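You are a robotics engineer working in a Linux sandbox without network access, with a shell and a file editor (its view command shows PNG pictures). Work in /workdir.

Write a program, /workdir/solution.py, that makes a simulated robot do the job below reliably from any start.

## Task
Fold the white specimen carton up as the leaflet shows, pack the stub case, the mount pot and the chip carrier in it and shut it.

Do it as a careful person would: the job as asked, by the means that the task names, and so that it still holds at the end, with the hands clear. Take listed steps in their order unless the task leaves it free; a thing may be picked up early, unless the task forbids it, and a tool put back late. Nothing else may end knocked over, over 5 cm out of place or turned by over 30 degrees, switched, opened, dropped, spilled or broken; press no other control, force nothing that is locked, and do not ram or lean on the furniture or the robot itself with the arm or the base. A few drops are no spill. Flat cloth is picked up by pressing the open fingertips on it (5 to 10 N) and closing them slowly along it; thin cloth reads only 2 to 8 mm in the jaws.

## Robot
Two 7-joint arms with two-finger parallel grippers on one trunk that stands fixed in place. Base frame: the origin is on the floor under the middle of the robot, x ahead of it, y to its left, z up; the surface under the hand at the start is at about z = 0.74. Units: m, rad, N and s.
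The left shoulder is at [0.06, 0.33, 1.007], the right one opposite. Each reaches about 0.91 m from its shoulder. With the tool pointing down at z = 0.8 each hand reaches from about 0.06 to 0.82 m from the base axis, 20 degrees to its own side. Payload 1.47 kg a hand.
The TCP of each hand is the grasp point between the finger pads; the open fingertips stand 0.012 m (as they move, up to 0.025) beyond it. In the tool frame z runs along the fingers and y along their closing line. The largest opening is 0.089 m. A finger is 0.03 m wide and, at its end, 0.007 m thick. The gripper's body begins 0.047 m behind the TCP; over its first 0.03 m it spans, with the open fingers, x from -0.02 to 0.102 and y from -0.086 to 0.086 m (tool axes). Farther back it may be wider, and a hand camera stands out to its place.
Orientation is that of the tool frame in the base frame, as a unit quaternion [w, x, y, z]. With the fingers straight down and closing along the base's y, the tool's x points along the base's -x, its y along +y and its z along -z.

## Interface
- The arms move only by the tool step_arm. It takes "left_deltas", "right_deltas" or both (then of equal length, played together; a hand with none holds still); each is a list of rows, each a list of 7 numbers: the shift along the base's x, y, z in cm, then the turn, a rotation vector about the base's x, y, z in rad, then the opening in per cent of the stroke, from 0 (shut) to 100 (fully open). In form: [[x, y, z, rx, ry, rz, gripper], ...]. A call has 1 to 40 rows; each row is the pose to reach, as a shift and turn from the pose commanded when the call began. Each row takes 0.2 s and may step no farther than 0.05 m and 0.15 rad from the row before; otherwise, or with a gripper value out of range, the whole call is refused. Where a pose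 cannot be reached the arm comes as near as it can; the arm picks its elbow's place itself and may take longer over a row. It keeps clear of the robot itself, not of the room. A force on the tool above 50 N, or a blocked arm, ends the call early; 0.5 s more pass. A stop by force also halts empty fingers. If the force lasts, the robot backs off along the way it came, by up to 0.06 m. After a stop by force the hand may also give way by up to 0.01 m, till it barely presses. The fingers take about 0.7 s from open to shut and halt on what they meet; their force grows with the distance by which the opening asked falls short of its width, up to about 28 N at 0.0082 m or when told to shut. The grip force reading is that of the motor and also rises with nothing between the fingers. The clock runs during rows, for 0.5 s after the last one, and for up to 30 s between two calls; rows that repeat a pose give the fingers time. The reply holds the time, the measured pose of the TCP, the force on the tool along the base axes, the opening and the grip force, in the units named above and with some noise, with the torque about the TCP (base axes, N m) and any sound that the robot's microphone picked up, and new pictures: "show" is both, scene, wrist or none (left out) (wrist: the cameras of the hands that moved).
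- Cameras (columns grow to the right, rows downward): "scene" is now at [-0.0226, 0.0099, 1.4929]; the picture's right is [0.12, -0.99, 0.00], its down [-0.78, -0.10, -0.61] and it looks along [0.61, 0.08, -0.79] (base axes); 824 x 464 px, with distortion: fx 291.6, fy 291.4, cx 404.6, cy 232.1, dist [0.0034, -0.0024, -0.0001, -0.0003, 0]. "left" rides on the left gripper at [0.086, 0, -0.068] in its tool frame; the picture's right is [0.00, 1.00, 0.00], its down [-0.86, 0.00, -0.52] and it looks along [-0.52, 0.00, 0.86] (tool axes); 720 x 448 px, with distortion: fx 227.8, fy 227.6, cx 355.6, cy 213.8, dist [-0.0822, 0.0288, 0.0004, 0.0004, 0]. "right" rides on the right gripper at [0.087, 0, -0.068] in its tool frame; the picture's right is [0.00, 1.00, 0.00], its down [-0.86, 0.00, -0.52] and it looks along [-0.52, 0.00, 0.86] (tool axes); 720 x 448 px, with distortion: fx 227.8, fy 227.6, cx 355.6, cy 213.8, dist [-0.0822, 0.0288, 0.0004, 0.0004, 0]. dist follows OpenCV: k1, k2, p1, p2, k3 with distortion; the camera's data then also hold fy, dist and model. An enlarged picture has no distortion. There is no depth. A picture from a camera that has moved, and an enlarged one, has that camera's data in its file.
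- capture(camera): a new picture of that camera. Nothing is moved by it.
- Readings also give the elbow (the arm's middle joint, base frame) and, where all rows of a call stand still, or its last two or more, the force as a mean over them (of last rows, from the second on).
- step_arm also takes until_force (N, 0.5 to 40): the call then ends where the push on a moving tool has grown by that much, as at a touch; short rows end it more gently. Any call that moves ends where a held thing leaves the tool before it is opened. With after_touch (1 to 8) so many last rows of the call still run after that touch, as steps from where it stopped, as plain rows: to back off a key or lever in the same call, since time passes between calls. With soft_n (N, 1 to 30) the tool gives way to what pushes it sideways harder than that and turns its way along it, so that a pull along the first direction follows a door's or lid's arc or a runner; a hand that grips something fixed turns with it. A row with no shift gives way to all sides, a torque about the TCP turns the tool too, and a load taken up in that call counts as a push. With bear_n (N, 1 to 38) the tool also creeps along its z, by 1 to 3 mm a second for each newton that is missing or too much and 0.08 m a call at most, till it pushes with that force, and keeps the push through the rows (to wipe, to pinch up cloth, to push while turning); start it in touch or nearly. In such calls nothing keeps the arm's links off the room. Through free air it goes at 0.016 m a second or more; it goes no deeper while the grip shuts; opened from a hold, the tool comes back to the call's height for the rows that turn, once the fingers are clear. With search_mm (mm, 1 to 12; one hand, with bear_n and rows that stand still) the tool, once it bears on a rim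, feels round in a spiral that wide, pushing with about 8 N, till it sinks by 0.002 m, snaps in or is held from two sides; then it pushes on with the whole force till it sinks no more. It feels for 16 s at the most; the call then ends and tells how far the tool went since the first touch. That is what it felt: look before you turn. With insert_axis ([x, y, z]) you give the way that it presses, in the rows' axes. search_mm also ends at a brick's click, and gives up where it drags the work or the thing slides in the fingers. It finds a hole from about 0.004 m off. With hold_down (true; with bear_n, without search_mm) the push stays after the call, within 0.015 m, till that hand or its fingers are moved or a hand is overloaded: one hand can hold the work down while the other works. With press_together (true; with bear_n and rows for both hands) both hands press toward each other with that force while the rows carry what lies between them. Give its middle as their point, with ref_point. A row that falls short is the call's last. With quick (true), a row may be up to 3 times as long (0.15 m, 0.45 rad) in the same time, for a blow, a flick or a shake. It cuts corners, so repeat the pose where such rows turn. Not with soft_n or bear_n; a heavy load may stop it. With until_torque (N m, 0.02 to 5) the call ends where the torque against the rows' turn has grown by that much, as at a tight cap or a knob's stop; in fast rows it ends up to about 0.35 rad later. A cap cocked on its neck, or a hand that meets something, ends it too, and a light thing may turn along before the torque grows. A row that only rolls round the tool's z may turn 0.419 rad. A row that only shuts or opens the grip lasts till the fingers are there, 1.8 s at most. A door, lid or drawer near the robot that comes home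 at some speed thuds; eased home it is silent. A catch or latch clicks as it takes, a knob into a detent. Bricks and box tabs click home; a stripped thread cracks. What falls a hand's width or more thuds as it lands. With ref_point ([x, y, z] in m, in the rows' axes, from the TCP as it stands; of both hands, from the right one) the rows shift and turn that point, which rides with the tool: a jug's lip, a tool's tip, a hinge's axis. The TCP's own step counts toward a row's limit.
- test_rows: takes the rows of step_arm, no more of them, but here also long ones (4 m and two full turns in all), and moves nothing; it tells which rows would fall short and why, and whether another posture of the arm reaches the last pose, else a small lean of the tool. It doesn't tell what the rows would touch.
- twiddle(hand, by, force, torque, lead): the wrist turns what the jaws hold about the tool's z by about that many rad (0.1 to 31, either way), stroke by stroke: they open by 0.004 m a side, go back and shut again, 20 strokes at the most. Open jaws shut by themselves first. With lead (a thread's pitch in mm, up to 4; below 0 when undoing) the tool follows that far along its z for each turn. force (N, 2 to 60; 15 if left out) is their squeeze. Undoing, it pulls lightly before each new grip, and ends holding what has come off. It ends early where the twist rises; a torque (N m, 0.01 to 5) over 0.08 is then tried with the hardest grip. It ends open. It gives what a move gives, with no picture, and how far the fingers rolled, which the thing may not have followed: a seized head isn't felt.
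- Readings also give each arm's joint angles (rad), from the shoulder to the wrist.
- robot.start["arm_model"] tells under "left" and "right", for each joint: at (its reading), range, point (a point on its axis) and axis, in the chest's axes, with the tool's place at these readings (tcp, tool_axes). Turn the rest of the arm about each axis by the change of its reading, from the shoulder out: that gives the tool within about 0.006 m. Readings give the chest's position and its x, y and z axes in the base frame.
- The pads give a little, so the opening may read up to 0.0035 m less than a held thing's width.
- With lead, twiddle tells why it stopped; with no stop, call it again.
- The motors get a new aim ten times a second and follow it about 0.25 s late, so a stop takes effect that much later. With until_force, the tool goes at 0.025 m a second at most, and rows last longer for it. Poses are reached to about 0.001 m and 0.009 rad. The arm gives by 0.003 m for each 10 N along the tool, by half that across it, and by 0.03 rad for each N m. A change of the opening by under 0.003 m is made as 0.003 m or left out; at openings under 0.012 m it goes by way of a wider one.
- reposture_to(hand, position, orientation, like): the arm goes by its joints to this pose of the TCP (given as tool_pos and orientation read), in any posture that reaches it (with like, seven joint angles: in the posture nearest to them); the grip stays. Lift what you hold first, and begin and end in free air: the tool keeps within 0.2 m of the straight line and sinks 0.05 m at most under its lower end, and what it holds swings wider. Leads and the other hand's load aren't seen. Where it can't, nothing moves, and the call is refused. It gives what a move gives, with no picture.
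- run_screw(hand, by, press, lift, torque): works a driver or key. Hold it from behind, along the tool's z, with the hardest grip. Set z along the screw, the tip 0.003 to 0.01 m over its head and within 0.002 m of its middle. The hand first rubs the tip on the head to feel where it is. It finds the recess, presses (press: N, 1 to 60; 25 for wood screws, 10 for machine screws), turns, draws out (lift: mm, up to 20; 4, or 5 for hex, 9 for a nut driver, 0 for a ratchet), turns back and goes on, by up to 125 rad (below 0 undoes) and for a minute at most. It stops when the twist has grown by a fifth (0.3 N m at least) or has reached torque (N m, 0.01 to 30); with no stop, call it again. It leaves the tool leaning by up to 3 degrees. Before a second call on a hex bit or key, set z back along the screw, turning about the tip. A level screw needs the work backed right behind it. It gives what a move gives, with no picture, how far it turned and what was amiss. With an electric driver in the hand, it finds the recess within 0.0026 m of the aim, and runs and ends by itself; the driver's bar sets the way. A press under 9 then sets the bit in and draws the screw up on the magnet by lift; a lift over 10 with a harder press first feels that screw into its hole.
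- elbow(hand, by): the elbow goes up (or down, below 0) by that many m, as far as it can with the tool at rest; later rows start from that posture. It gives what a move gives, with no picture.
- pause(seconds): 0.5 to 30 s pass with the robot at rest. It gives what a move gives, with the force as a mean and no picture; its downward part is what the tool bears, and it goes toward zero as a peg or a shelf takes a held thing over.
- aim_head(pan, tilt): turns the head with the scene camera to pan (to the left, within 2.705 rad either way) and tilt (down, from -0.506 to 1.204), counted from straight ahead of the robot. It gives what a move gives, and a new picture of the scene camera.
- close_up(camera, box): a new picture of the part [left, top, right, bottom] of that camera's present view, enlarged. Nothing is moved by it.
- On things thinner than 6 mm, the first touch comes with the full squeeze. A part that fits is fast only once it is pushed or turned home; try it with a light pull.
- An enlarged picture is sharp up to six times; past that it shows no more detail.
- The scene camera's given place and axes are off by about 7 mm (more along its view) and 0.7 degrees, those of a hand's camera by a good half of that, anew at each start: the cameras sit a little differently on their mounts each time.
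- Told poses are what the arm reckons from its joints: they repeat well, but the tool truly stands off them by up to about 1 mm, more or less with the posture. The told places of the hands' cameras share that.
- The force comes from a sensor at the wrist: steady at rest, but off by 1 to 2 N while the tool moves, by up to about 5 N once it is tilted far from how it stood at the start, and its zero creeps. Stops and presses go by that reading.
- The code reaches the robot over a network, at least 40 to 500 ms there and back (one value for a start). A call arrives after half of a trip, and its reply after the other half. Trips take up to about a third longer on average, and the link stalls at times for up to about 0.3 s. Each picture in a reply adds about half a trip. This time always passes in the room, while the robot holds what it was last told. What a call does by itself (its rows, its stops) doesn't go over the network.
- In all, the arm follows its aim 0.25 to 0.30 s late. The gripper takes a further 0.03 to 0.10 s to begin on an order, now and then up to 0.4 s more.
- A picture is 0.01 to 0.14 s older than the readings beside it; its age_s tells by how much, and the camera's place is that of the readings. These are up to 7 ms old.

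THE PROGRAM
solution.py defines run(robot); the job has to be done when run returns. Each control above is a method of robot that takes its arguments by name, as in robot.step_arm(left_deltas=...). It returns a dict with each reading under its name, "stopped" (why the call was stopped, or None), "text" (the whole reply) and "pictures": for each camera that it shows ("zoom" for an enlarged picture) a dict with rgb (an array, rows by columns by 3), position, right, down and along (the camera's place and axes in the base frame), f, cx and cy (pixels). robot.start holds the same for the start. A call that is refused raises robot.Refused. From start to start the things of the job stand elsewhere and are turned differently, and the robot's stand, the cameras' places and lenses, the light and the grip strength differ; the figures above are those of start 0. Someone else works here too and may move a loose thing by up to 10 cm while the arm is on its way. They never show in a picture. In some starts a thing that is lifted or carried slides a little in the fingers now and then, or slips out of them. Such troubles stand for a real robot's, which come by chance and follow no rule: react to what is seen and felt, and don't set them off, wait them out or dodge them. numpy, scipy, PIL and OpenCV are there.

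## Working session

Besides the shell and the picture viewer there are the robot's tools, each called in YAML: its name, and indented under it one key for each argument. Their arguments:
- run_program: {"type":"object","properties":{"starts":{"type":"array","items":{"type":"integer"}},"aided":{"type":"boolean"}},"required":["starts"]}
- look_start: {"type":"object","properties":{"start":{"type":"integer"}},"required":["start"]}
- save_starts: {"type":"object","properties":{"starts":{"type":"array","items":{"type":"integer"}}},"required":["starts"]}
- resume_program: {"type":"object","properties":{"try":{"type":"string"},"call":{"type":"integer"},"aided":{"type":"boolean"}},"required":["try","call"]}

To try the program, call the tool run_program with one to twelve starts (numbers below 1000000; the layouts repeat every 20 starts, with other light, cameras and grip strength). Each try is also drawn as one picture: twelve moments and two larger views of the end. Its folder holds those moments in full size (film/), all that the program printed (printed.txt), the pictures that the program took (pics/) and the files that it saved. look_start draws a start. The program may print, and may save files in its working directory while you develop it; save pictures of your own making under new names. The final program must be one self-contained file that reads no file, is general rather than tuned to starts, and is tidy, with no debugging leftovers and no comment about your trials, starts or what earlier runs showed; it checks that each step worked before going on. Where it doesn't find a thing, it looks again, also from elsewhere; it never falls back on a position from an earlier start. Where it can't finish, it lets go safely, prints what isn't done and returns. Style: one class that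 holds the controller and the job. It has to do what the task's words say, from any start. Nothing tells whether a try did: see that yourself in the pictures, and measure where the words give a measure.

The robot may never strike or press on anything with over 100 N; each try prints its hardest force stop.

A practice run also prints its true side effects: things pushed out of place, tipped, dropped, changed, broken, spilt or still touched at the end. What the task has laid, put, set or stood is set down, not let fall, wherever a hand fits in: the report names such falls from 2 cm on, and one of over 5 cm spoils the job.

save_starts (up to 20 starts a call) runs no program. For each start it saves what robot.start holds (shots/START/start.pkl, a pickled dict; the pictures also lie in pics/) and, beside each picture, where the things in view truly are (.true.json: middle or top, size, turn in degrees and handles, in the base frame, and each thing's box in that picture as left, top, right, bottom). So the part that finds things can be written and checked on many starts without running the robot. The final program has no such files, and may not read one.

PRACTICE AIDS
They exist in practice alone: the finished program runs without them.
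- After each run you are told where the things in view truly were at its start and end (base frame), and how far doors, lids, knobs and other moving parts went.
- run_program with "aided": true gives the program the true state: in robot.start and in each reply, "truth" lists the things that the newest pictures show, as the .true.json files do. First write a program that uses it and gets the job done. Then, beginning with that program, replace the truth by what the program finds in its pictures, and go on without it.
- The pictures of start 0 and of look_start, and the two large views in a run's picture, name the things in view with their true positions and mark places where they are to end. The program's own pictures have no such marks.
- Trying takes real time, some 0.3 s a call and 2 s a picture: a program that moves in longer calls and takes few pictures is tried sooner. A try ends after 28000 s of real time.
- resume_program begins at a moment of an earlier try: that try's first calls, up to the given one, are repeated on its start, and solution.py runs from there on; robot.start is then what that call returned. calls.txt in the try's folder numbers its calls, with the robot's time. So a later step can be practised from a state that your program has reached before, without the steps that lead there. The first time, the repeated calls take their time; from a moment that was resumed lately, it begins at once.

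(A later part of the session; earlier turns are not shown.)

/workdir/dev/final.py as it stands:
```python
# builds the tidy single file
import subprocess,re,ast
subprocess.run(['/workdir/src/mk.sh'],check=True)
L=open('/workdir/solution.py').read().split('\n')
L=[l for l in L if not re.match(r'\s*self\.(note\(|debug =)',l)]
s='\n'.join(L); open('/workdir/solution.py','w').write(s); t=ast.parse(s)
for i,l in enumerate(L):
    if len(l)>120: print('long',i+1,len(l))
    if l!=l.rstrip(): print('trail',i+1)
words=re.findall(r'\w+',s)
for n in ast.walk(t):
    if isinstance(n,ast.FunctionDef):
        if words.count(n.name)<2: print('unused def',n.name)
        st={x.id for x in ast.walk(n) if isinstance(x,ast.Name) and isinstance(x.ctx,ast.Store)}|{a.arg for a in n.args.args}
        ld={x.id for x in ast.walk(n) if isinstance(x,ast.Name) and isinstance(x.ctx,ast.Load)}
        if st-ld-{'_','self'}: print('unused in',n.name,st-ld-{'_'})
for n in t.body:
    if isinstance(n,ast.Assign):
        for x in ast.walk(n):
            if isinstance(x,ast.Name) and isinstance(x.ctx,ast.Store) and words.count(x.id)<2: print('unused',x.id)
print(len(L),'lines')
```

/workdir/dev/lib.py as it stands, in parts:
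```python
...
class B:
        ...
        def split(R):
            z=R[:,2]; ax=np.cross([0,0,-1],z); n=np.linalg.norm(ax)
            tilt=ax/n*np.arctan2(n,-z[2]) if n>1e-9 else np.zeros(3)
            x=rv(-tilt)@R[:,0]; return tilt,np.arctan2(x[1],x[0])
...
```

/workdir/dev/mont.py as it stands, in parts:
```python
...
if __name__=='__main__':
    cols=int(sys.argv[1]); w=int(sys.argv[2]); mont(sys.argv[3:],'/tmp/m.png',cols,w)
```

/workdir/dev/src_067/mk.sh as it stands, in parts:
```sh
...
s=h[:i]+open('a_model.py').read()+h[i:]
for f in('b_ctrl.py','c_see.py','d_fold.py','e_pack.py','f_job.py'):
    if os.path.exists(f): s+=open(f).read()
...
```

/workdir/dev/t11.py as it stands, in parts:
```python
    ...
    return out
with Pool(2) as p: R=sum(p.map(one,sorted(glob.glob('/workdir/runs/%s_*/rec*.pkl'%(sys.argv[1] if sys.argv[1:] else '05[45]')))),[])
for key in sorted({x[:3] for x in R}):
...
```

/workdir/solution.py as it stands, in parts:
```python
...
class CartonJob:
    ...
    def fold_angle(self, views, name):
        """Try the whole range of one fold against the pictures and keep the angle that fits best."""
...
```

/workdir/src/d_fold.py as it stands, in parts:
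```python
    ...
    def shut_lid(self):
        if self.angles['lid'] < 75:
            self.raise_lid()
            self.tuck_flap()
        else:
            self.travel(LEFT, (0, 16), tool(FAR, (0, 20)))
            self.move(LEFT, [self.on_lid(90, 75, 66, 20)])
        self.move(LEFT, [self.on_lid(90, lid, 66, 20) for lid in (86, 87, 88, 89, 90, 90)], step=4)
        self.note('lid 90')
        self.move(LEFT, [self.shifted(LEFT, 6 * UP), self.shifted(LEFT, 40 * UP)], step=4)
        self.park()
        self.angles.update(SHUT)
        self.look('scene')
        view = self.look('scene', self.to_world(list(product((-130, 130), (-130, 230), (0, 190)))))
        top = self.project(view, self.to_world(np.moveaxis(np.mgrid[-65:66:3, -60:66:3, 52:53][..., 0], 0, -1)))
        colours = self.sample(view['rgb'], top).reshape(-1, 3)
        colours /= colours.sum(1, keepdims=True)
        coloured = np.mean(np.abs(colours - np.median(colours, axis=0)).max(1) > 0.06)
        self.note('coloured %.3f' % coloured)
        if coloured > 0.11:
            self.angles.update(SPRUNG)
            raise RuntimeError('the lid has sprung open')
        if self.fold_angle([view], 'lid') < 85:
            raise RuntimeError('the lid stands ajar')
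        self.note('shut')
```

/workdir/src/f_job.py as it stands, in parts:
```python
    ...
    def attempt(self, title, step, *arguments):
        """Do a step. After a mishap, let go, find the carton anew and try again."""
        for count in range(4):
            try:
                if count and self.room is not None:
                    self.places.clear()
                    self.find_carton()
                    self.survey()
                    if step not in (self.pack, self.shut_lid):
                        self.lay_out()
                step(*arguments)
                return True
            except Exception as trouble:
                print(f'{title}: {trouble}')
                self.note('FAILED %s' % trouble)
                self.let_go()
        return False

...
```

```bash
cd /workdir; cat > dev/ends.py <<'E'
import glob,sys,cv2,numpy as np
ims=[]
for d in sorted(glob.glob('/workdir/runs/%s_*'%sys.argv[1])):
    f=sorted(glob.glob(d+'/pics/*zoom*.png'))[-1]; im=cv2.imread(f); h,w=im.shape[:2]
    im=cv2.resize(im[h//4:,w//3:w//3+int(0.75*h*1.2)],(288,240),interpolation=cv2.INTER_AREA); cv2.putText(im,d.split('start')[1],(3,16),0,0.55,(0,0,255),2); ims.append(im)
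while len(ims)%5: ims.append(ims[0]*0)
cv2.imwrite('/tmp/m.png',np.vstack([np.hstack(ims[i:i+5]) for i in range(0,len(ims),5)]))
E
python3 dev/ends.py 068
```

```text
(no output)
```

View /tmp/m.png

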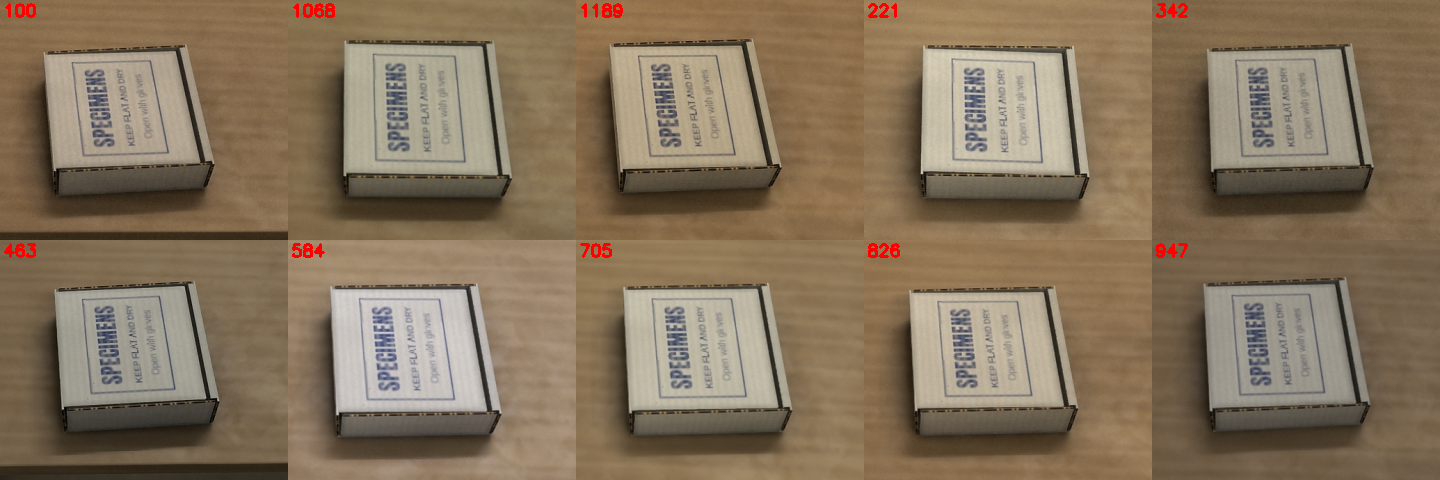

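```bash
cd /workdir; for s in 3 12 9; do echo == $s; grep -E "^(pinch|turned|press|loose|free|squarer|clicked|far wing|lid 84|lid 90|shut)|heard" runs/065_start$s/log.txt | sed -E 's/ (ns|fs|nfe|ffe|nbe|fbe|nw|fwg)[=~]-?[0-9]+//g; s/\| [^ ]+ t0//; s/  +/ /g'; done
```

```text
== 3
pinch 9.2 c216 t352 L[1,25,3] F[-1,0,35] w0 R[43,-79,15] F[-5,-3,0] w9 fw=90 wt=71 iw=109
turned c218 t359 L[-60,60,95] F[0,0,0] w0 R[46,-77,16] F[0,0,0] w9 | 3,2,0.0 t1 fw=90 wt=71 iw=109
press 0 c225 t369 L[-60,-79,53] F[1,1,25] w0 R[46,-78,16] F[2,-1,0] w9 fw=90 wt=74 iw=106
 ! heard: click, click
loose 13.2 c226 t370 L[-60,-77,51] F[1,2,26] w0 R[46,-77,16] F[0,0,0] w13 fw=90 wt=92 iw=87
free c227 t372 L[-60,-77,50] F[1,2,25] w0 R[46,-77,17] F[0,0,-1] w22 fw=90 wt=94 iw=86
clicked 2 c230 t377 L[-60,99,119] F[0,0,0] w0 R[46,-78,95] F[0,0,-1] w40 fw=89 wt=94 iw=85
far wing c259 t426 L[115,220,78] F[0,0,0] w0 R[-68,216,56] F[0,0,0] w0 fw~89 wt~94 iw=85
lid 84 c409 t663 L[-1,14,66] F[-6,6,16] w0 R[-1,-72,49] F[2,-1,13] w0 fw=89 wt=94 iw=85 bw=91 lid=76 lf=120
lid 90 c411 t669 L[-1,15,51] F[0,0,1] w0 R[-6,-163,90] F[0,0,0] w0 fw~89 wt=94 iw=85 bw=88 lid=94 lf=86
shut c418 t679 L[-99,441,180] F[0,0,0] w0 R[-149,-298,180] F[0,0,0] w0 fw=89 wt=94 iw=85 bw=88 lid=94 lf=86
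== 12
pinch 9.1 c201 t353 L[2,24,3] F[0,-1,34] w0 R[45,-80,13] F[0,-4,-5] w9 fw=90 wt=69 iw=111
turned c203 t360 L[-59,60,96] F[0,0,0] w0 R[45,-78,15] F[-1,0,0] w9 fw=90 wt=69 iw=111
press 0 c210 t370 L[-59,-80,53] F[0,0,24] w0 R[46,-79,14] F[3,-2,-4] w9 fw=90 wt=70 iw=110
 ! heard: click, click
loose 13.1 c211 t372 L[-59,-79,50] F[0,1,24] w0 R[46,-79,14] F[0,0,0] w13 fw=90 wt=88 iw=91
free c212 t373 L[-59,-79,50] F[0,2,25] w0 R[46,-79,15] F[-1,0,0] w22 fw=90 wt=90 iw=89
clicked 2 c215 t380 L[-60,99,120] F[0,0,0] w0 R[45,-77,94] F[-1,0,0] w40 fw=89 wt=90 iw=89
far wing c244 t431 L[115,220,79] F[0,0,0] w0 R[-68,216,55] F[0,1,0] w0 fw~89 wt~90 iw=89
lid 84 c395 t696 L[1,15,66] F[-6,6,12] w0 R[0,-73,50] F[0,0,15] w0 fw=89 wt=90 iw=89 bw=91 lid=76 lf=120
lid 90 c397 t702 L[0,16,51] F[0,0,2] w0 R[-4,-164,91] F[0,0,0] w0 fw~89 wt=90 iw=89 bw=87 lid=93 lf=87
shut c404 t712 L[-188,481,181] F[0,0,0] w0 R[-228,-258,180] F[0,0,0] w0 fw=89 wt=90 iw=89 bw~87 lid=93 lf=87
== 9
pinch 9.3 c201 t343 L[1,24,3] F[0,-1,36] w0 R[45,-79,15] F[-3,-2,-2] w9 fw=90 wt=70 iw=110
turned c203 t349 L[-59,60,96] F[0,0,0] w0 R[46,-79,15] F[0,0,0] w9 fw=90 wt=71 iw=110
press 0 c210 t359 L[-59,-79,52] F[0,0,25] w0 R[46,-79,15] F[3,-2,-1] w10 fw=90 wt=80 iw=101
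 ! heard: click, click
loose 12.5 c211 t361 L[-59,-79,51] F[0,2,25] w0 R[45,-78,16] F[0,0,0] w12 fw=90 wt=90 iw=89
free c212 t362 L[-59,-79,50] F[0,1,25] w0 R[45,-78,17] F[0,0,0] w22 fw=90 wt=92 iw=87
clicked 2 c215 t368 L[-60,100,119] F[0,0,0] w0 R[45,-78,94] F[0,0,0] w40 fw=89 wt=92 iw=87
far wing c244 t417 L[114,220,79] F[0,0,0] w0 R[-67,218,62] F[1,-1,1] w0 fw~89 wt~92 iw~87
lid 84 c393 t660 L[0,14,65] F[-5,8,16] w0 R[1,-73,50] F[0,-1,14] w0 fw=89 wt=92 iw=87 bw=91 lid=76 lf=120
lid 90 c395 t666 L[1,15,50] F[0,-1,1] w0 R[-3,-163,93] F[0,0,0] w0 fw~89 wt=92 iw=87 bw=88 lid=94 lf=86
shut c402 t676 L[-40,505,180] F[0,0,0] w0 R[-77,-234,181] F[0,0,0] w0 fw=89 wt=92 iw=87 bw~88 lid=94 lf=86
```

```bash
cd /workdir/src; python3 - <<'E'
def sub(f,old,new):
    s=open(f).read(); assert s.count(old)==1,(f,old,s.count(old)); open(f,'w').write(s.replace(old,new))
sub('d_fold.py',"for lid in (86, 87, 88, 89, 90, 90)]","for lid in (86, 87, 88, 88.7, 88.7, 88.7)]")
sub('d_fold.py',"self.fold_angle([view], 'lid') < 85","self.fold_angle([view], 'lid') < 84")
sub('f_job.py',"for count in range(4):","for count in range(7 if step == self.pack else 4):")
E
python3 ../dev/final.py; cp ../solution.py ../dev/final_069.py
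```

```text
unused def __init__
1279 lines
```

run_program:
  starts: [2010,3131,4252,5373,6494,7515,8636,9757,10878,11999]

```text
start 2010: the program ran to its end; ended at 723 s after 419 calls; force stops 0; side effects: none; picture: runs/069_start2010/film.png
truly, at the start (base frame, m): white specimen carton middle [0.463, 0.0, 0.741], turned 25.0 degrees; stub case middle [0.66, -0.088, 0.75], turned -97.0 degrees; white specimen carton inside top [0.462, 0.001, 0.743], turned 25.0 degrees; mount pot middle [0.738, 0.072, 0.75], turned 153.0 degrees; chip carrier middle [0.745, -0.081, 0.749], turned -150.0 degrees; white specimen carton left front ear middle [0.412, -0.142, 0.741], turned to -0.0 degrees (shut 90.0, open 0.0); white specimen carton back wall middle [0.419, 0.096, 0.741], turned to 0.0 degrees (shut 90.0, open 0.0); white specimen carton left back ear middle [0.323, 0.051, 0.741], turned to 0.0 degrees (shut 90.0, open 0.0); white specimen carton lid middle [0.377, 0.187, 0.741], turned to 0.0 degrees (shut 90.0, open 0.0); white specimen carton left lid wing middle [0.289, 0.15, 0.741], turned to 0.0 degrees (shut 90.0, open 0.0); white specimen carton inner wall middle [0.53, -0.146, 0.741], turned to 0.0 degrees (shut 90.0, open 0.0); white specimen carton wall top middle [0.519, -0.121, 0.741], turned to 0.0 degrees (shut 90.0, open 0.0); white specimen carton front wall middle [0.507, -0.096, 0.741], turned to -0.0 degrees (shut 90.0, open 0.0); white specimen carton right back ear middle [0.515, 0.139, 0.741], turned to 0.0 degrees (shut 90.0, open 0.0); white specimen carton right lid wing middle [0.462, 0.23, 0.741], turned to 0.0 degrees (shut 90.0, open 0.0); white specimen carton left side middle [0.367, -0.045, 0.741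], turned to -0.0 degrees (shut 90.0, open 0.0)
truly, at the end (base frame, m): white specimen carton middle [0.449, -0.099, 0.741], turned 4.0 degrees; stub case middle [0.413, -0.097, 0.753], turned -87.0 degrees; white specimen carton inside top [0.448, -0.098, 0.743], turned 4.0 degrees; mount pot middle [0.48, -0.071, 0.753], turned -119.0 degrees; chip carrier middle [0.483, -0.125, 0.752], turned -86.0 degrees; white specimen carton wall top middle [0.454, -0.178, 0.789], turned to 93.0 degrees (shut 90.0, open 0.0); white specimen carton front wall middle [0.454, -0.181, 0.766], turned to 89.4 degrees (shut 90.0, open 0.0); white specimen carton inner wall middle [0.453, -0.174, 0.765], turned to 86.1 degrees (shut 90.0, open 0.0); white specimen carton lid flap middle [0.453, -0.169, 0.768], turned to 86.4 degrees (shut 90.0, open 0.0); white specimen carton right front ear middle [0.506, -0.174, 0.766], turned to 89.6 degrees (shut 90.0, open 0.0); white specimen carton left side middle [0.367, -0.104, 0.766], turned to 89.6 degrees (shut 90.0, open 0.0); white specimen carton left lid wing middle [0.371, -0.1, 0.77], turned to 89.3 degrees (shut 90.0, open 0.0); white specimen carton lid middle [0.448, -0.092, 0.789], turned to 93.3 degrees (shut 90.0, open 0.0); new target middle [0.64, -0.37, 0.759], turned -90.0 degrees; white specimen carton right lid wing middle [0.525, -0.09, 0.77], turned to 90.9 degrees (shut 90.0, open 0.0); white specimen carton right side middle [0.53, -0.094, 0.766], turned to 89.6 degrees (shut 90.0, open 0.0)
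truly, parts that move: white specimen carton left front ear turns from 90 (shut) to 0 (open) degrees: -0 at the start, -0.9 to 156.3 on the way, 89.6 at the end; white specimen carton back wall turns from 90 (shut) to 0 (open) degrees: 0 at the start, -1.6 to 90.8 on the way, 87.4 at the end; white specimen carton left back ear turns from 90 (shut) to 0 (open) degrees: 0 at the start, -0.9 to 172 on the way, 89.4 at the end; white specimen carton lid turns from 90 (shut) to 0 (open) degrees: 0 at the start, -0.3 to 93.3 on the way, 93.3 at the end; white specimen carton left lid wing turns from 90 (shut) to 0 (open) degrees: 0 at the start, -0.1 to 169.5 on the way, 89.3 at the end; white specimen carton inner wall turns from 90 (shut) to 0 (open) degrees: 0 at the start, 0 to 107.5 on the way, 86.1 at the end; white specimen carton wall top turns from 90 (shut) to 0 (open) degrees: 0 at the start, -0.1 to 98.1 on the way, 93 at the end; white specimen carton front wall turns from 90 (shut) to 0 (open) degrees: -0 at the start, -1.8 to 92 on the way, 89.4 at the end
The carton is packed and shut.

start 3131: the program ran to its end; ended at 672 s after 418 calls; force stops 0; side effects: none; picture: runs/069_start3131/film.png
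truly, at the start (base frame, m): white specimen carton middle [0.368, 0.107, 0.741], turned 13.0 degrees; stub case middle [0.587, 0.155, 0.75], turned 26.0 degrees; white specimen carton inside top [0.367, 0.109, 0.743], turned 13.0 degrees; mount pot middle [0.601, 0.013, 0.75], turned 68.0 degrees; chip carrier middle [0.54, -0.122, 0.749], turned -73.0 degrees; white specimen carton right back ear middle [0.447, 0.233, 0.741], turned to 0.0 degrees (shut 90.0, open 0.0); white specimen carton right lid wing middle [0.415, 0.333, 0.741], turned to 0.0 degrees (shut 90.0, open 0.0); new target middle [0.49, -0.37, 0.759], turned -90.0 degrees; white specimen carton back wall middle [0.344, 0.211, 0.741], turned to 0.0 degrees (shut 90.0, open 0.0); white specimen carton right side middle [0.471, 0.131, 0.741], turned to -0.0 degrees (shut 90.0, open 0.0); white specimen carton lid middle [0.322, 0.309, 0.741], turned to 0.0 degrees (shut 90.0, open 0.0); white specimen carton inner wall middle [0.403, -0.049, 0.741], turned to 0.0 degrees (shut 90.0, open 0.0); white specimen carton lid flap middle [0.301, 0.402, 0.741], turned to -0.0 degrees (shut 90.0, open 0.0); white specimen carton right front ear middle [0.494, 0.026, 0.741], turned to -0.0 degrees (shut 90.0, open 0.0); carton leaflet middle [0.747, 0.042, 0.873], turned -90.0 degrees; white specimen carton wall top middle [0.397, -0.022, 0.741], turned to 0.0 degrees (shut 90.0, open 0.0)
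truly, at the end (base frame, m): white specimen carton middle [0.365, -0.074, 0.741], turned 0.0 degrees; stub case middle [0.331, -0.072, 0.753], turned 90.0 degrees; white specimen carton inside top [0.365, -0.072, 0.743], turned 0.0 degrees; mount pot middle [0.399, -0.046, 0.753], turned 157.0 degrees; chip carrier middle [0.398, -0.099, 0.752], turned -90.0 degrees; new target middle [0.49, -0.37, 0.759], turned -90.0 degrees; white specimen carton wall top middle [0.364, -0.152, 0.789], turned to 93.5 degrees (shut 90.0, open 0.0); white specimen carton front wall middle [0.364, -0.156, 0.766], turned to 89.4 degrees (shut 90.0, open 0.0); white specimen carton inner wall middle [0.364, -0.148, 0.765], turned to 85.6 degrees (shut 90.0, open 0.0); white specimen carton lid flap middle [0.364, -0.144, 0.769], turned to 86.7 degrees (shut 90.0, open 0.0); white specimen carton right front ear middle [0.416, -0.152, 0.766], turned to 89.6 degrees (shut 90.0, open 0.0); white specimen carton lid middle [0.365, -0.067, 0.789], turned to 92.9 degrees (shut 90.0, open 0.0); white specimen carton left side middle [0.283, -0.073, 0.766], turned to 89.6 degrees (shut 90.0, open 0.0); white specimen carton left lid wing middle [0.288, -0.069, 0.771], turned to 90.2 degrees (shut 90.0, open 0.0); white specimen carton right lid wing middle [0.441, -0.07, 0.771], turned to 90.9 degrees (shut 90.0, open 0.0); white specimen carton right side middle [0.446, -0.074, 0.766], turned to 89.6 degrees (shut 90.0, open 0.0)
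truly, parts that move: white specimen carton right back ear turns from 90 (shut) to 0 (open) degrees: 0 at the start, -4.4 to 172 on the way, 89.4 at the end; white specimen carton right lid wing turns from 90 (shut) to 0 (open) degrees: 0 at the start, 0 to 172 on the way, 90.9 at the end; white specimen carton back wall turns from 90 (shut) to 0 (open) degrees: 0 at the start, -1.2 to 90.8 on the way, 87.4 at the end; white specimen carton right side turns from 90 (shut) to 0 (open) degrees: -0 at the start, -0 to 136.9 on the way, 89.6 at the end; white specimen carton lid turns from 90 (shut) to 0 (open) degrees: 0 at the start, -0.3 to 92.9 on the way, 92.9 at the end; white specimen carton inner wall turns from 90 (shut) to 0 (open) degrees: 0 at the start, 0 to 107.8 on the way, 85.6 at the end; white specimen carton lid flap turns from 90 (shut) to 0 (open) degrees: -0 at the start, -0 to 137.2 on the way, 86.7 at the end; white specimen carton right front ear turns from 90 (shut) to 0 (open) degrees: -0 at the start, -4.4 to 156.2 on the way, 89.6 at the end
The carton is packed and shut.

start 4252: the program ran to its end; ended at 843 s after 473 calls; force stops 1, the hardest at 50 N; side effects: none; picture: runs/069_start4252/film.png
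truly, at the start (base frame, m): white specimen carton middle [0.556, -0.089, 0.741], turned 9.0 degrees; stub case middle [0.758, 0.096, 0.75], turned -9.0 degrees; white specimen carton inside top [0.555, -0.087, 0.743], turned 9.0 degrees; mount pot middle [0.733, -0.07, 0.75], turned -20.0 degrees; chip carrier middle [0.752, 0.028, 0.749], turned 171.0 degrees; white specimen carton left lid wing middle [0.428, 0.102, 0.741], turned to 0.0 degrees (shut 90.0, open 0.0); white specimen carton lid flap middle [0.507, 0.209, 0.741], turned to 0.0 degrees (shut 90.0, open 0.0); white specimen carton lid middle [0.522, 0.114, 0.741], turned to 0.0 degrees (shut 90.0, open 0.0); white specimen carton left front ear middle [0.469, -0.212, 0.741], turned to -0.0 degrees (shut 90.0, open 0.0); white specimen carton left back ear middle [0.435, -0.002, 0.741], turned to 0.0 degrees (shut 90.0, open 0.0); white specimen carton right lid wing middle [0.616, 0.133, 0.741], turned to 0.0 degrees (shut 90.0, open 0.0); white specimen carton back wall middle [0.539, 0.015, 0.741], turned to 0.0 degrees (shut 90.0, open 0.0); white specimen carton left side middle [0.451, -0.106, 0.741], turned to -0.0 degrees (shut 90.0, open 0.0); white specimen carton wall top middle [0.577, -0.221, 0.741], turned to 0.0 degrees (shut 90.0, open 0.0); white specimen carton front wall middle [0.573, -0.194, 0.741], turned to -0.0 degrees (shut 90.0, open 0.0); white specimen carton inner wall middle [0.581, -0.247, 0.741], turned to 0.0 degrees (shut 90.0, open 0.0)
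truly, at the end (base frame, m): white specimen carton middle [0.498, -0.098, 0.741], turned 3.0 degrees; stub case middle [0.463, -0.101, 0.753], turned 93.0 degrees; white specimen carton inside top [0.498, -0.097, 0.743], turned 3.0 degrees; mount pot middle [0.529, -0.065, 0.753], turned 3.0 degrees; chip carrier middle [0.532, -0.126, 0.752], turned -87.0 degrees; white specimen carton wall top middle [0.502, -0.177, 0.789], turned to 94.1 degrees (shut 90.0, open 0.0); white specimen carton front wall middle [0.503, -0.18, 0.766], turned to 89.4 degrees (shut 90.0, open 0.0); white specimen carton lid flap middle [0.502, -0.168, 0.77], turned to 87.1 degrees (shut 90.0, open 0.0); white specimen carton inner wall middle [0.502, -0.173, 0.765], turned to 85.1 degrees (shut 90.0, open 0.0); white specimen carton left side middle [0.416, -0.103, 0.766], turned to 89.7 degrees (shut 90.0, open 0.0); white specimen carton left lid wing middle [0.421, -0.099, 0.771], turned to 89.0 degrees (shut 90.0, open 0.0); white specimen carton right front ear middle [0.555, -0.174, 0.766], turned to 89.6 degrees (shut 90.0, open 0.0); white specimen carton lid middle [0.498, -0.091, 0.79], turned to 92.5 degrees (shut 90.0, open 0.0); white specimen carton left back ear middle [0.439, -0.023, 0.766], turned to 89.4 degrees (shut 90.0, open 0.0); new target middle [0.69, -0.42, 0.759], turned -90.0 degrees; white specimen carton right lid wing middle [0.575, -0.09, 0.771], turned to 88.9 degrees (shut 90.0, open 0.0)
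truly, parts that move: white specimen carton left lid wing turns from 90 (shut) to 0 (open) degrees: 0 at the start, 0 to 167.7 on the way, 89 at the end; white specimen carton lid flap turns from 90 (shut) to 0 (open) degrees: 0 at the start, 0 to 135.5 on the way, 87.1 at the end; white specimen carton lid turns from 90 (shut) to 0 (open) degrees: 0 at the start, -0.3 to 92.5 on the way, 92.5 at the end; white specimen carton left front ear turns from 90 (shut) to 0 (open) degrees: -0 at the start, -1.3 to 156 on the way, 89.6 at the end; white specimen carton left back ear turns from 90 (shut) to 0 (open) degrees: 0 at the start, -1.4 to 172 on the way, 89.4 at the end; white specimen carton right lid wing turns from 90 (shut) to 0 (open) degrees: 0 at the start, 0 to 167 on the way, 88.9 at the end; white specimen carton back wall turns from 90 (shut) to 0 (open) degrees: 0 at the start, -1.2 to 90.8 on the way, 87.3 at the end; white specimen carton left side turns from 90 (shut) to 0 (open) degrees: -0 at the start, -0 to 135 on the way, 89.7 at the end
fold the lid's flap: stopped in row 1 (left hand): the force on the tool passed its limit at 50 N (the readings are from after the stop); the commanded pose is now the measured one
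The carton is packed and shut.

start 5373: the program ran to its end; ended at 665 s after 406 calls; force stops 0; side effects: none; picture: runs/069_start5373/film.png
truly, at the start (base frame, m): white specimen carton middle [0.603, -0.215, 0.741], turned 25.0 degrees; stub case middle [0.748, -0.017, 0.75], turned -81.0 degrees; white specimen carton inside top [0.602, -0.213, 0.743], turned 25.0 degrees; mount pot middle [0.61, 0.181, 0.75], turned 155.0 degrees; chip carrier middle [0.67, 0.084, 0.749], turned 23.0 degrees; white specimen carton left back ear middle [0.463, -0.164, 0.741], turned to 0.0 degrees (shut 90.0, open 0.0); white specimen carton left side middle [0.507, -0.259, 0.741], turned to -0.0 degrees (shut 90.0, open 0.0); white specimen carton lid flap middle [0.476, 0.059, 0.741], turned to -0.0 degrees (shut 90.0, open 0.0); white specimen carton left lid wing middle [0.428, -0.065, 0.741], turned to 0.0 degrees (shut 90.0, open 0.0); white specimen carton back wall middle [0.559, -0.119, 0.741], turned to 0.0 degrees (shut 90.0, open 0.0); white specimen carton left front ear middle [0.553, -0.357, 0.741], turned to -0.0 degrees (shut 90.0, open 0.0); white specimen carton lid middle [0.516, -0.028, 0.741], turned to 0.0 degrees (shut 90.0, open 0.0); white specimen carton front wall middle [0.648, -0.311, 0.741], turned to -0.0 degrees (shut 90.0, open 0.0); white specimen carton right lid wing middle [0.601, 0.015, 0.741], turned to 0.0 degrees (shut 90.0, open 0.0); white specimen carton wall top middle [0.659, -0.335, 0.741], turned to 0.0 degrees (shut 90.0, open 0.0); white specimen carton right back ear middle [0.654, -0.075, 0.741], turned to 0.0 degrees (shut 90.0, open 0.0)
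truly, at the end (base frame, m): white specimen carton middle [0.505, -0.129, 0.741], turned 3.0 degrees; stub case middle [0.472, -0.128, 0.753], turned -87.0 degrees; white specimen carton inside top [0.505, -0.127, 0.743], turned 3.0 degrees; mount pot middle [0.538, -0.1, 0.753], turned 159.0 degrees; chip carrier middle [0.541, -0.156, 0.752], turned 2.0 degrees; white specimen carton left front ear middle [0.457, -0.209, 0.766], turned to 89.6 degrees (shut 90.0, open 0.0); white specimen carton wall top middle [0.509, -0.207, 0.789], turned to 93.9 degrees (shut 90.0, open 0.0); white specimen carton front wall middle [0.509, -0.21, 0.766], turned to 89.4 degrees (shut 90.0, open 0.0); white specimen carton inner wall middle [0.509, -0.203, 0.765], turned to 85.2 degrees (shut 90.0, open 0.0); white specimen carton lid flap middle [0.509, -0.199, 0.768], turned to 86.2 degrees (shut 90.0, open 0.0); white specimen carton left side middle [0.424, -0.132, 0.766], turned to 89.7 degrees (shut 90.0, open 0.0); white specimen carton left lid wing middle [0.428, -0.128, 0.77], turned to 90.2 degrees (shut 90.0, open 0.0); white specimen carton right front ear middle [0.561, -0.204, 0.766], turned to 89.6 degrees (shut 90.0, open 0.0); white specimen carton lid middle [0.505, -0.121, 0.788], turned to 93.5 degrees (shut 90.0, open 0.0); new target middle [0.64, -0.47, 0.759], turned -90.0 degrees; white specimen carton left back ear middle [0.447, -0.053, 0.766], turned to 89.4 degrees (shut 90.0, open 0.0)
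truly, parts that move: white specimen carton left back ear turns from 90 (shut) to 0 (open) degrees: 0 at the start, -1.5 to 172 on the way, 89.4 at the end; white specimen carton left side turns from 90 (shut) to 0 (open) degrees: -0 at the start, -0 to 135.2 on the way, 89.7 at the end; white specimen carton lid flap turns from 90 (shut) to 0 (open) degrees: -0 at the start, -0 to 135.7 on the way, 86.2 at the end; white specimen carton left lid wing turns from 90 (shut) to 0 (open) degrees: 0 at the start, 0 to 172 on the way, 90.2 at the end; white specimen carton back wall turns from 90 (shut) to 0 (open) degrees: 0 at the start, -1.5 to 90.9 on the way, 87.4 at the end; white specimen carton left front ear turns from 90 (shut) to 0 (open) degrees: -0 at the start, -1.6 to 157.2 on the way, 89.6 at the end; white specimen carton lid turns from 90 (shut) to 0 (open) degrees: 0 at the start, -0.2 to 93.5 on the way, 93.5 at the end; white specimen carton front wall turns from 90 (shut) to 0 (open) degrees: -0 at the start, -2.2 to 92.8 on the way, 89.4 at the end
The carton is packed and shut.

start 6494: the program ran to its end; ended at 895 s after 418 calls; force stops 0; side effects: none; picture: runs/069_start6494/film.png
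truly, at the start (base frame, m): white specimen carton middle [0.551, 0.079, 0.741], turned 15.0 degrees; stub case middle [0.76, 0.095, 0.75], turned 41.0 degrees; white specimen carton inside top [0.55, 0.081, 0.743], turned 15.0 degrees; mount pot middle [0.724, 0.186, 0.75], turned 68.0 degrees; chip carrier middle [0.682, -0.188, 0.749], turned 178.0 degrees; new target middle [0.69, -0.42, 0.759], turned -90.0 degrees; white specimen carton left back ear middle [0.421, 0.153, 0.741], turned to 0.0 degrees (shut 90.0, open 0.0); white specimen carton left lid wing middle [0.403, 0.256, 0.741], turned to 0.0 degrees (shut 90.0, open 0.0); white specimen carton back wall middle [0.522, 0.181, 0.741], turned to 0.0 degrees (shut 90.0, open 0.0); white specimen carton lid middle [0.496, 0.278, 0.741], turned to 0.0 degrees (shut 90.0, open 0.0); white specimen carton inner wall middle [0.593, -0.075, 0.741], turned to 0.0 degrees (shut 90.0, open 0.0); white specimen carton left side middle [0.449, 0.051, 0.741], turned to -0.0 degrees (shut 90.0, open 0.0); white specimen carton wall top middle [0.586, -0.049, 0.741], turned to 0.0 degrees (shut 90.0, open 0.0); white specimen carton lid flap middle [0.47, 0.371, 0.741], turned to -0.0 degrees (shut 90.0, open 0.0); white specimen carton right back ear middle [0.624, 0.209, 0.741], turned to 0.0 degrees (shut 90.0, open 0.0); white specimen carton front wall middle [0.579, -0.023, 0.741], turned to -0.0 degrees (shut 90.0, open 0.0)
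truly, at the end (base frame, m): white specimen carton middle [0.538, -0.093, 0.741], turned -6.0 degrees; stub case middle [0.503, -0.087, 0.753], turned 84.0 degrees; white specimen carton inside top [0.538, -0.091, 0.743], turned -6.0 degrees; mount pot middle [0.575, -0.067, 0.753], turned 67.0 degrees; chip carrier middle [0.568, -0.121, 0.752], turned 174.0 degrees; white specimen carton left front ear middle [0.477, -0.165, 0.766], turned to 89.6 degrees (shut 90.0, open 0.0); white specimen carton wall top middle [0.529, -0.171, 0.79], turned to 89.7 degrees (shut 90.0, open 0.0); white specimen carton front wall middle [0.529, -0.174, 0.766], turned to 89.4 degrees (shut 90.0, open 0.0); white specimen carton inner wall middle [0.53, -0.167, 0.766], turned to 89.4 degrees (shut 90.0, open 0.0); white specimen carton lid flap middle [0.53, -0.163, 0.771], turned to 87.9 degrees (shut 90.0, open 0.0); white specimen carton left side middle [0.456, -0.084, 0.766], turned to 89.2 degrees (shut 90.0, open 0.0); white specimen carton left lid wing middle [0.461, -0.081, 0.772], turned to 89.8 degrees (shut 90.0, open 0.0); white specimen carton right front ear middle [0.582, -0.176, 0.766], turned to 89.6 degrees (shut 90.0, open 0.0); white specimen carton lid middle [0.538, -0.086, 0.79], turned to 91.8 degrees (shut 90.0, open 0.0); new target middle [0.69, -0.42, 0.759], turned -90.0 degrees; white specimen carton right lid wing middle [0.614, -0.097, 0.772], turned to 92.4 degrees (shut 90.0, open 0.0)
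truly, parts that move: white specimen carton left back ear turns from 90 (shut) to 0 (open) degrees: 0 at the start, -3.2 to 172 on the way, 93 at the end; white specimen carton left lid wing turns from 90 (shut) to 0 (open) degrees: 0 at the start, 0 to 167.3 on the way, 89.8 at the end; white specimen carton back wall turns from 90 (shut) to 0 (open) degrees: 0 at the start, -1.5 to 90.9 on the way, 87.8 at the end; white specimen carton lid turns from 90 (shut) to 0 (open) degrees: 0 at the start, -0.2 to 91.8 on the way, 91.8 at the end; white specimen carton inner wall turns from 90 (shut) to 0 (open) degrees: 0 at the start, 0 to 110.8 on the way, 89.4 at the end; white specimen carton left side turns from 90 (shut) to 0 (open) degrees: -0 at the start, -0 to 136.3 on the way, 89.2 at the end; white specimen carton wall top turns from 90 (shut) to 0 (open) degrees: 0 at the start, -0.2 to 89.7 on the way, 89.7 at the end; white specimen carton lid flap turns from 90 (shut) to 0 (open) degrees: -0 at the start, -0 to 137.8 on the way, 87.9 at the end
The carton is packed and shut.

start 7515: the program ran to its end; ended at 692 s after 417 calls; force stops 0; side effects: none; picture: runs/069_start7515/film.png
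truly, at the start (base frame, m): white specimen carton middle [0.375, 0.007, 0.741], turned 15.0 degrees; stub case middle [0.536, 0.253, 0.75], turned 140.0 degrees; white specimen carton inside top [0.374, 0.008, 0.743], turned 15.0 degrees; mount pot middle [0.597, 0.146, 0.75], turned 46.0 degrees; chip carrier middle [0.599, -0.081, 0.749], turned -163.0 degrees; white specimen carton wall top middle [0.41, -0.122, 0.741], turned to 0.0 degrees (shut 90.0, open 0.0); white specimen carton front wall middle [0.403, -0.095, 0.741], turned to -0.0 degrees (shut 90.0, open 0.0); white specimen carton inner wall middle [0.417, -0.148, 0.741], turned to 0.0 degrees (shut 90.0, open 0.0); white specimen carton right lid wing middle [0.412, 0.234, 0.741], turned to 0.0 degrees (shut 90.0, open 0.0); white specimen carton left front ear middle [0.301, -0.124, 0.741], turned to -0.0 degrees (shut 90.0, open 0.0); white specimen carton lid middle [0.321, 0.206, 0.741], turned to 0.0 degrees (shut 90.0, open 0.0); white specimen carton lid flap middle [0.296, 0.299, 0.741], turned to 0.0 degrees (shut 90.0, open 0.0); white specimen carton right back ear middle [0.449, 0.136, 0.741], turned to 0.0 degrees (shut 90.0, open 0.0); white specimen carton left side middle [0.273, -0.021, 0.741], turned to 0.0 degrees (shut 90.0, open 0.0); white specimen carton right front ear middle [0.505, -0.069, 0.741], turned to -0.0 degrees (shut 90.0, open 0.0); white specimen carton back wall middle [0.347, 0.109, 0.741], turned to 0.0 degrees (shut 90.0, open 0.0)
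truly, at the end (base frame, m): white specimen carton middle [0.415, -0.108, 0.741], turned 0.0 degrees; stub case middle [0.381, -0.108, 0.753], turned 90.0 degrees; white specimen carton inside top [0.415, -0.106, 0.743], turned 0.0 degrees; mount pot middle [0.449, -0.081, 0.753], turned 51.0 degrees; chip carrier middle [0.45, -0.133, 0.752], turned 179.0 degrees; white specimen carton wall top middle [0.415, -0.187, 0.789], turned to 94.4 degrees (shut 90.0, open 0.0); white specimen carton front wall middle [0.415, -0.19, 0.766], turned to 89.4 degrees (shut 90.0, open 0.0); white specimen carton inner wall middle [0.415, -0.183, 0.765], turned to 84.7 degrees (shut 90.0, open 0.0); white specimen carton lid flap middle [0.415, -0.178, 0.765], turned to 85.4 degrees (shut 90.0, open 0.0); new target middle [0.54, -0.32, 0.759], turned -90.0 degrees; white specimen carton right front ear middle [0.467, -0.187, 0.766], turned to 89.6 degrees (shut 90.0, open 0.0); white specimen carton left side middle [0.334, -0.108, 0.766], turned to 89.7 degrees (shut 90.0, open 0.0); white specimen carton left lid wing middle [0.338, -0.103, 0.769], turned to 89.5 degrees (shut 90.0, open 0.0); white specimen carton lid middle [0.415, -0.101, 0.787], turned to 94.2 degrees (shut 90.0, open 0.0); white specimen carton right lid wing middle [0.492, -0.104, 0.769], turned to 90.9 degrees (shut 90.0, open 0.0); white specimen carton right side middle [0.497, -0.108, 0.766], turned to 89.7 degrees (shut 90.0, open 0.0)
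truly, parts that move: white specimen carton wall top turns from 90 (shut) to 0 (open) degrees: 0 at the start, -0.1 to 98.2 on the way, 94.4 at the end; white specimen carton front wall turns from 90 (shut) to 0 (open) degrees: -0 at the start, -2.6 to 91.4 on the way, 89.4 at the end; white specimen carton inner wall turns from 90 (shut) to 0 (open) degrees: 0 at the start, -0.7 to 107.3 on the way, 84.7 at the end; white specimen carton right lid wing turns from 90 (shut) to 0 (open) degrees: 0 at the start, 0 to 171.3 on the way, 90.9 at the end; white specimen carton left front ear turns from 90 (shut) to 0 (open) degrees: -0 at the start, -2.1 to 155.7 on the way, 89.6 at the end; white specimen carton lid turns from 90 (shut) to 0 (open) degrees: 0 at the start, -0.2 to 94.2 on the way, 94.2 at the end; white specimen carton lid flap turns from 90 (shut) to 0 (open) degrees: 0 at the start, 0 to 136.8 on the way, 85.4 at the end; white specimen carton right back ear turns from 90 (shut) to 0 (open) degrees: 0 at the start, -2.5 to 172 on the way, 89.4 at the end
The carton is packed and shut.

start 8636: the program ran to its end; ended at 701 s after 402 calls; force stops 0; side effects: none; picture: runs/069_start8636/film.png
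truly, at the start (base frame, m): white specimen carton middle [0.379, -0.017, 0.741], turned -3.0 degrees; stub case middle [0.562, 0.034, 0.75], turned 101.0 degrees; white specimen carton inside top [0.379, -0.015, 0.743], turned -3.0 degrees; mount pot middle [0.564, 0.224, 0.75], turned 45.0 degrees; chip carrier middle [0.548, -0.122, 0.749], turned -89.0 degrees; white specimen carton right front ear middle [0.479, -0.129, 0.741], turned to -0.0 degrees (shut 90.0, open 0.0); white specimen carton inner wall middle [0.371, -0.176, 0.741], turned to 0.0 degrees (shut 90.0, open 0.0); white specimen carton wall top middle [0.372, -0.15, 0.741], turned to 0.0 degrees (shut 90.0, open 0.0); white specimen carton front wall middle [0.373, -0.122, 0.741], turned to -0.0 degrees (shut 90.0, open 0.0); new target middle [0.49, -0.42, 0.759], turned -90.0 degrees; white specimen carton lid middle [0.389, 0.189, 0.741], turned to 0.0 degrees (shut 90.0, open 0.0); white specimen carton right lid wing middle [0.484, 0.188, 0.741], turned to 0.0 degrees (shut 90.0, open 0.0); white specimen carton lid flap middle [0.394, 0.285, 0.741], turned to -0.0 degrees (shut 90.0, open 0.0); white specimen carton right side middle [0.484, -0.022, 0.741], turned to -0.0 degrees (shut 90.0, open 0.0); white specimen carton back wall middle [0.384, 0.089, 0.741], turned to 0.0 degrees (shut 90.0, open 0.0); white specimen carton left lid wing middle [0.294, 0.197, 0.741], turned to 0.0 degrees (shut 90.0, open 0.0)
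truly, at the end (base frame, m): white specimen carton middle [0.387, -0.068, 0.741], turned 0.0 degrees; stub case middle [0.353, -0.068, 0.753], turned 89.0 degrees; white specimen carton inside top [0.387, -0.067, 0.743], turned 0.0 degrees; mount pot middle [0.421, -0.041, 0.753], turned 124.0 degrees; chip carrier middle [0.42, -0.094, 0.752], turned 179.0 degrees; new target middle [0.49, -0.42, 0.759], turned -90.0 degrees; white specimen carton wall top middle [0.386, -0.147, 0.789], turned to 92.1 degrees (shut 90.0, open 0.0); white specimen carton front wall middle [0.386, -0.15, 0.766], turned to 89.4 degrees (shut 90.0, open 0.0); white specimen carton inner wall middle [0.386, -0.143, 0.766], turned to 87.0 degrees (shut 90.0, open 0.0); white specimen carton lid flap middle [0.386, -0.139, 0.767], turned to 86.0 degrees (shut 90.0, open 0.0); white specimen carton right front ear middle [0.439, -0.147, 0.766], turned to 89.6 degrees (shut 90.0, open 0.0); white specimen carton lid middle [0.387, -0.061, 0.788], turned to 93.6 degrees (shut 90.0, open 0.0); white specimen carton left side middle [0.305, -0.068, 0.766], turned to 89.5 degrees (shut 90.0, open 0.0); white specimen carton left lid wing middle [0.31, -0.063, 0.769], turned to 88.9 degrees (shut 90.0, open 0.0); white specimen carton right lid wing middle [0.464, -0.065, 0.769], turned to 91.6 degrees (shut 90.0, open 0.0); white specimen carton right side middle [0.469, -0.069, 0.766], turned to 89.5 degrees (shut 90.0, open 0.0)
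truly, parts that move: white specimen carton right front ear turns from 90 (shut) to 0 (open) degrees: -0 at the start, -3.8 to 156.1 on the way, 89.6 at the end; white specimen carton inner wall turns from 90 (shut) to 0 (open) degrees: 0 at the start, 0 to 109.5 on the way, 87 at the end; white specimen carton wall top turns from 90 (shut) to 0 (open) degrees: 0 at the start, -0.2 to 98.1 on the way, 92.1 at the end; white specimen carton front wall turns from 90 (shut) to 0 (open) degrees: -0 at the start, -4.8 to 92.4 on the way, 89.4 at the end; white specimen carton lid turns from 90 (shut) to 0 (open) degrees: 0 at the start, -0.3 to 93.6 on the way, 93.6 at the end; white specimen carton right lid wing turns from 90 (shut) to 0 (open) degrees: 0 at the start, 0 to 172 on the way, 91.6 at the end; white specimen carton lid flap turns from 90 (shut) to 0 (open) degrees: -0 at the start, -0 to 137.1 on the way, 86 at the end; white specimen carton right side turns from 90 (shut) to 0 (open) degrees: -0 at the start, -0 to 136.6 on the way, 89.5 at the end
The carton is packed and shut.

start 9757: the program ran to its end; ended at 745 s after 405 calls; force stops 0; side effects: none; picture: runs/069_start9757/film.png
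truly, at the start (base frame, m): white specimen carton middle [0.55, -0.048, 0.741], turned 7.0 degrees; stub case middle [0.736, 0.12, 0.75], turned -154.0 degrees; white specimen carton inside top [0.55, -0.046, 0.743], turned 7.0 degrees; mount pot middle [0.735, 0.031, 0.75], turned -167.0 degrees; chip carrier middle [0.762, -0.096, 0.749], turned 130.0 degrees; white specimen carton inner wall middle [0.571, -0.207, 0.741], turned to 0.0 degrees (shut 90.0, open 0.0); white specimen carton wall top middle [0.567, -0.18, 0.741], turned to 0.0 degrees (shut 90.0, open 0.0); white specimen carton front wall middle [0.564, -0.153, 0.741], turned to -0.0 degrees (shut 90.0, open 0.0); white specimen carton left front ear middle [0.459, -0.168, 0.741], turned to -0.0 degrees (shut 90.0, open 0.0); white specimen carton left lid wing middle [0.429, 0.148, 0.741], turned to 0.0 degrees (shut 90.0, open 0.0); white specimen carton right front ear middle [0.669, -0.141, 0.741], turned to -0.0 degrees (shut 90.0, open 0.0); white specimen carton lid middle [0.525, 0.157, 0.741], turned to 0.0 degrees (shut 90.0, open 0.0); new target middle [0.69, -0.42, 0.759], turned -90.0 degrees; white specimen carton lid flap middle [0.512, 0.252, 0.741], turned to -0.0 degrees (shut 90.0, open 0.0); white specimen carton left back ear middle [0.433, 0.043, 0.741], turned to 0.0 degrees (shut 90.0, open 0.0); white specimen carton back wall middle [0.537, 0.057, 0.741], turned to 0.0 degrees (shut 90.0, open 0.0)
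truly, at the end (base frame, m): white specimen carton middle [0.541, -0.098, 0.741], turned 1.0 degrees; stub case middle [0.507, -0.099, 0.753], turned -89.0 degrees; white specimen carton inside top [0.541, -0.097, 0.743], turned 1.0 degrees; mount pot middle [0.575, -0.071, 0.753], turned 169.0 degrees; chip carrier middle [0.575, -0.123, 0.752], turned -179.0 degrees; white specimen carton left front ear middle [0.49, -0.178, 0.766], turned to 89.6 degrees (shut 90.0, open 0.0); white specimen carton wall top middle [0.543, -0.177, 0.789], turned to 90.9 degrees (shut 90.0, open 0.0); white specimen carton front wall middle [0.543, -0.18, 0.766], turned to 89.4 degrees (shut 90.0, open 0.0); white specimen carton inner wall middle [0.543, -0.173, 0.766], turned to 88.3 degrees (shut 90.0, open 0.0); white specimen carton lid flap middle [0.543, -0.169, 0.767], turned to 86.1 degrees (shut 90.0, open 0.0); white specimen carton left side middle [0.459, -0.1, 0.766], turned to 89.4 degrees (shut 90.0, open 0.0); white specimen carton left lid wing middle [0.464, -0.096, 0.77], turned to 88.1 degrees (shut 90.0, open 0.0); white specimen carton right front ear middle [0.595, -0.176, 0.766], turned to 89.6 degrees (shut 90.0, open 0.0); white specimen carton lid middle [0.541, -0.091, 0.788], turned to 93.5 degrees (shut 90.0, open 0.0); new target middle [0.69, -0.42, 0.759], turned -90.0 degrees; white specimen carton left back ear middle [0.485, -0.021, 0.766], turned to 89.4 degrees (shut 90.0, open 0.0)
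truly, parts that move: white specimen carton inner wall turns from 90 (shut) to 0 (open) degrees: 0 at the start, 0 to 120.8 on the way, 88.3 at the end; white specimen carton wall top turns from 90 (shut) to 0 (open) degrees: 0 at the start, -0.1 to 91.9 on the way, 90.9 at the end; white specimen carton front wall turns from 90 (shut) to 0 (open) degrees: -0 at the start, -0.6 to 95.8 on the way, 89.4 at the end; white specimen carton left front ear turns from 90 (shut) to 0 (open) degrees: -0 at the start, -1.7 to 156.8 on the way, 89.6 at the end; white specimen carton left lid wing turns from 90 (shut) to 0 (open) degrees: 0 at the start, 0 to 166.2 on the way, 88.1 at the end; white specimen carton right front ear turns from 90 (shut) to 0 (open) degrees: -0 at the start, -3.4 to 157.6 on the way, 89.6 at the end; white specimen carton lid turns from 90 (shut) to 0 (open) degrees: 0 at the start, -0.2 to 93.5 on the way, 93.5 at the end; white specimen carton lid flap turns from 90 (shut) to 0 (open) degrees: -0 at the start, -0 to 138 on the way, 86.1 at the end
The carton is packed and shut.

start 10878: the program ran to its end; ended at 700 s after 403 calls; force stops 0; side effects: none; picture: runs/069_start10878/film.png
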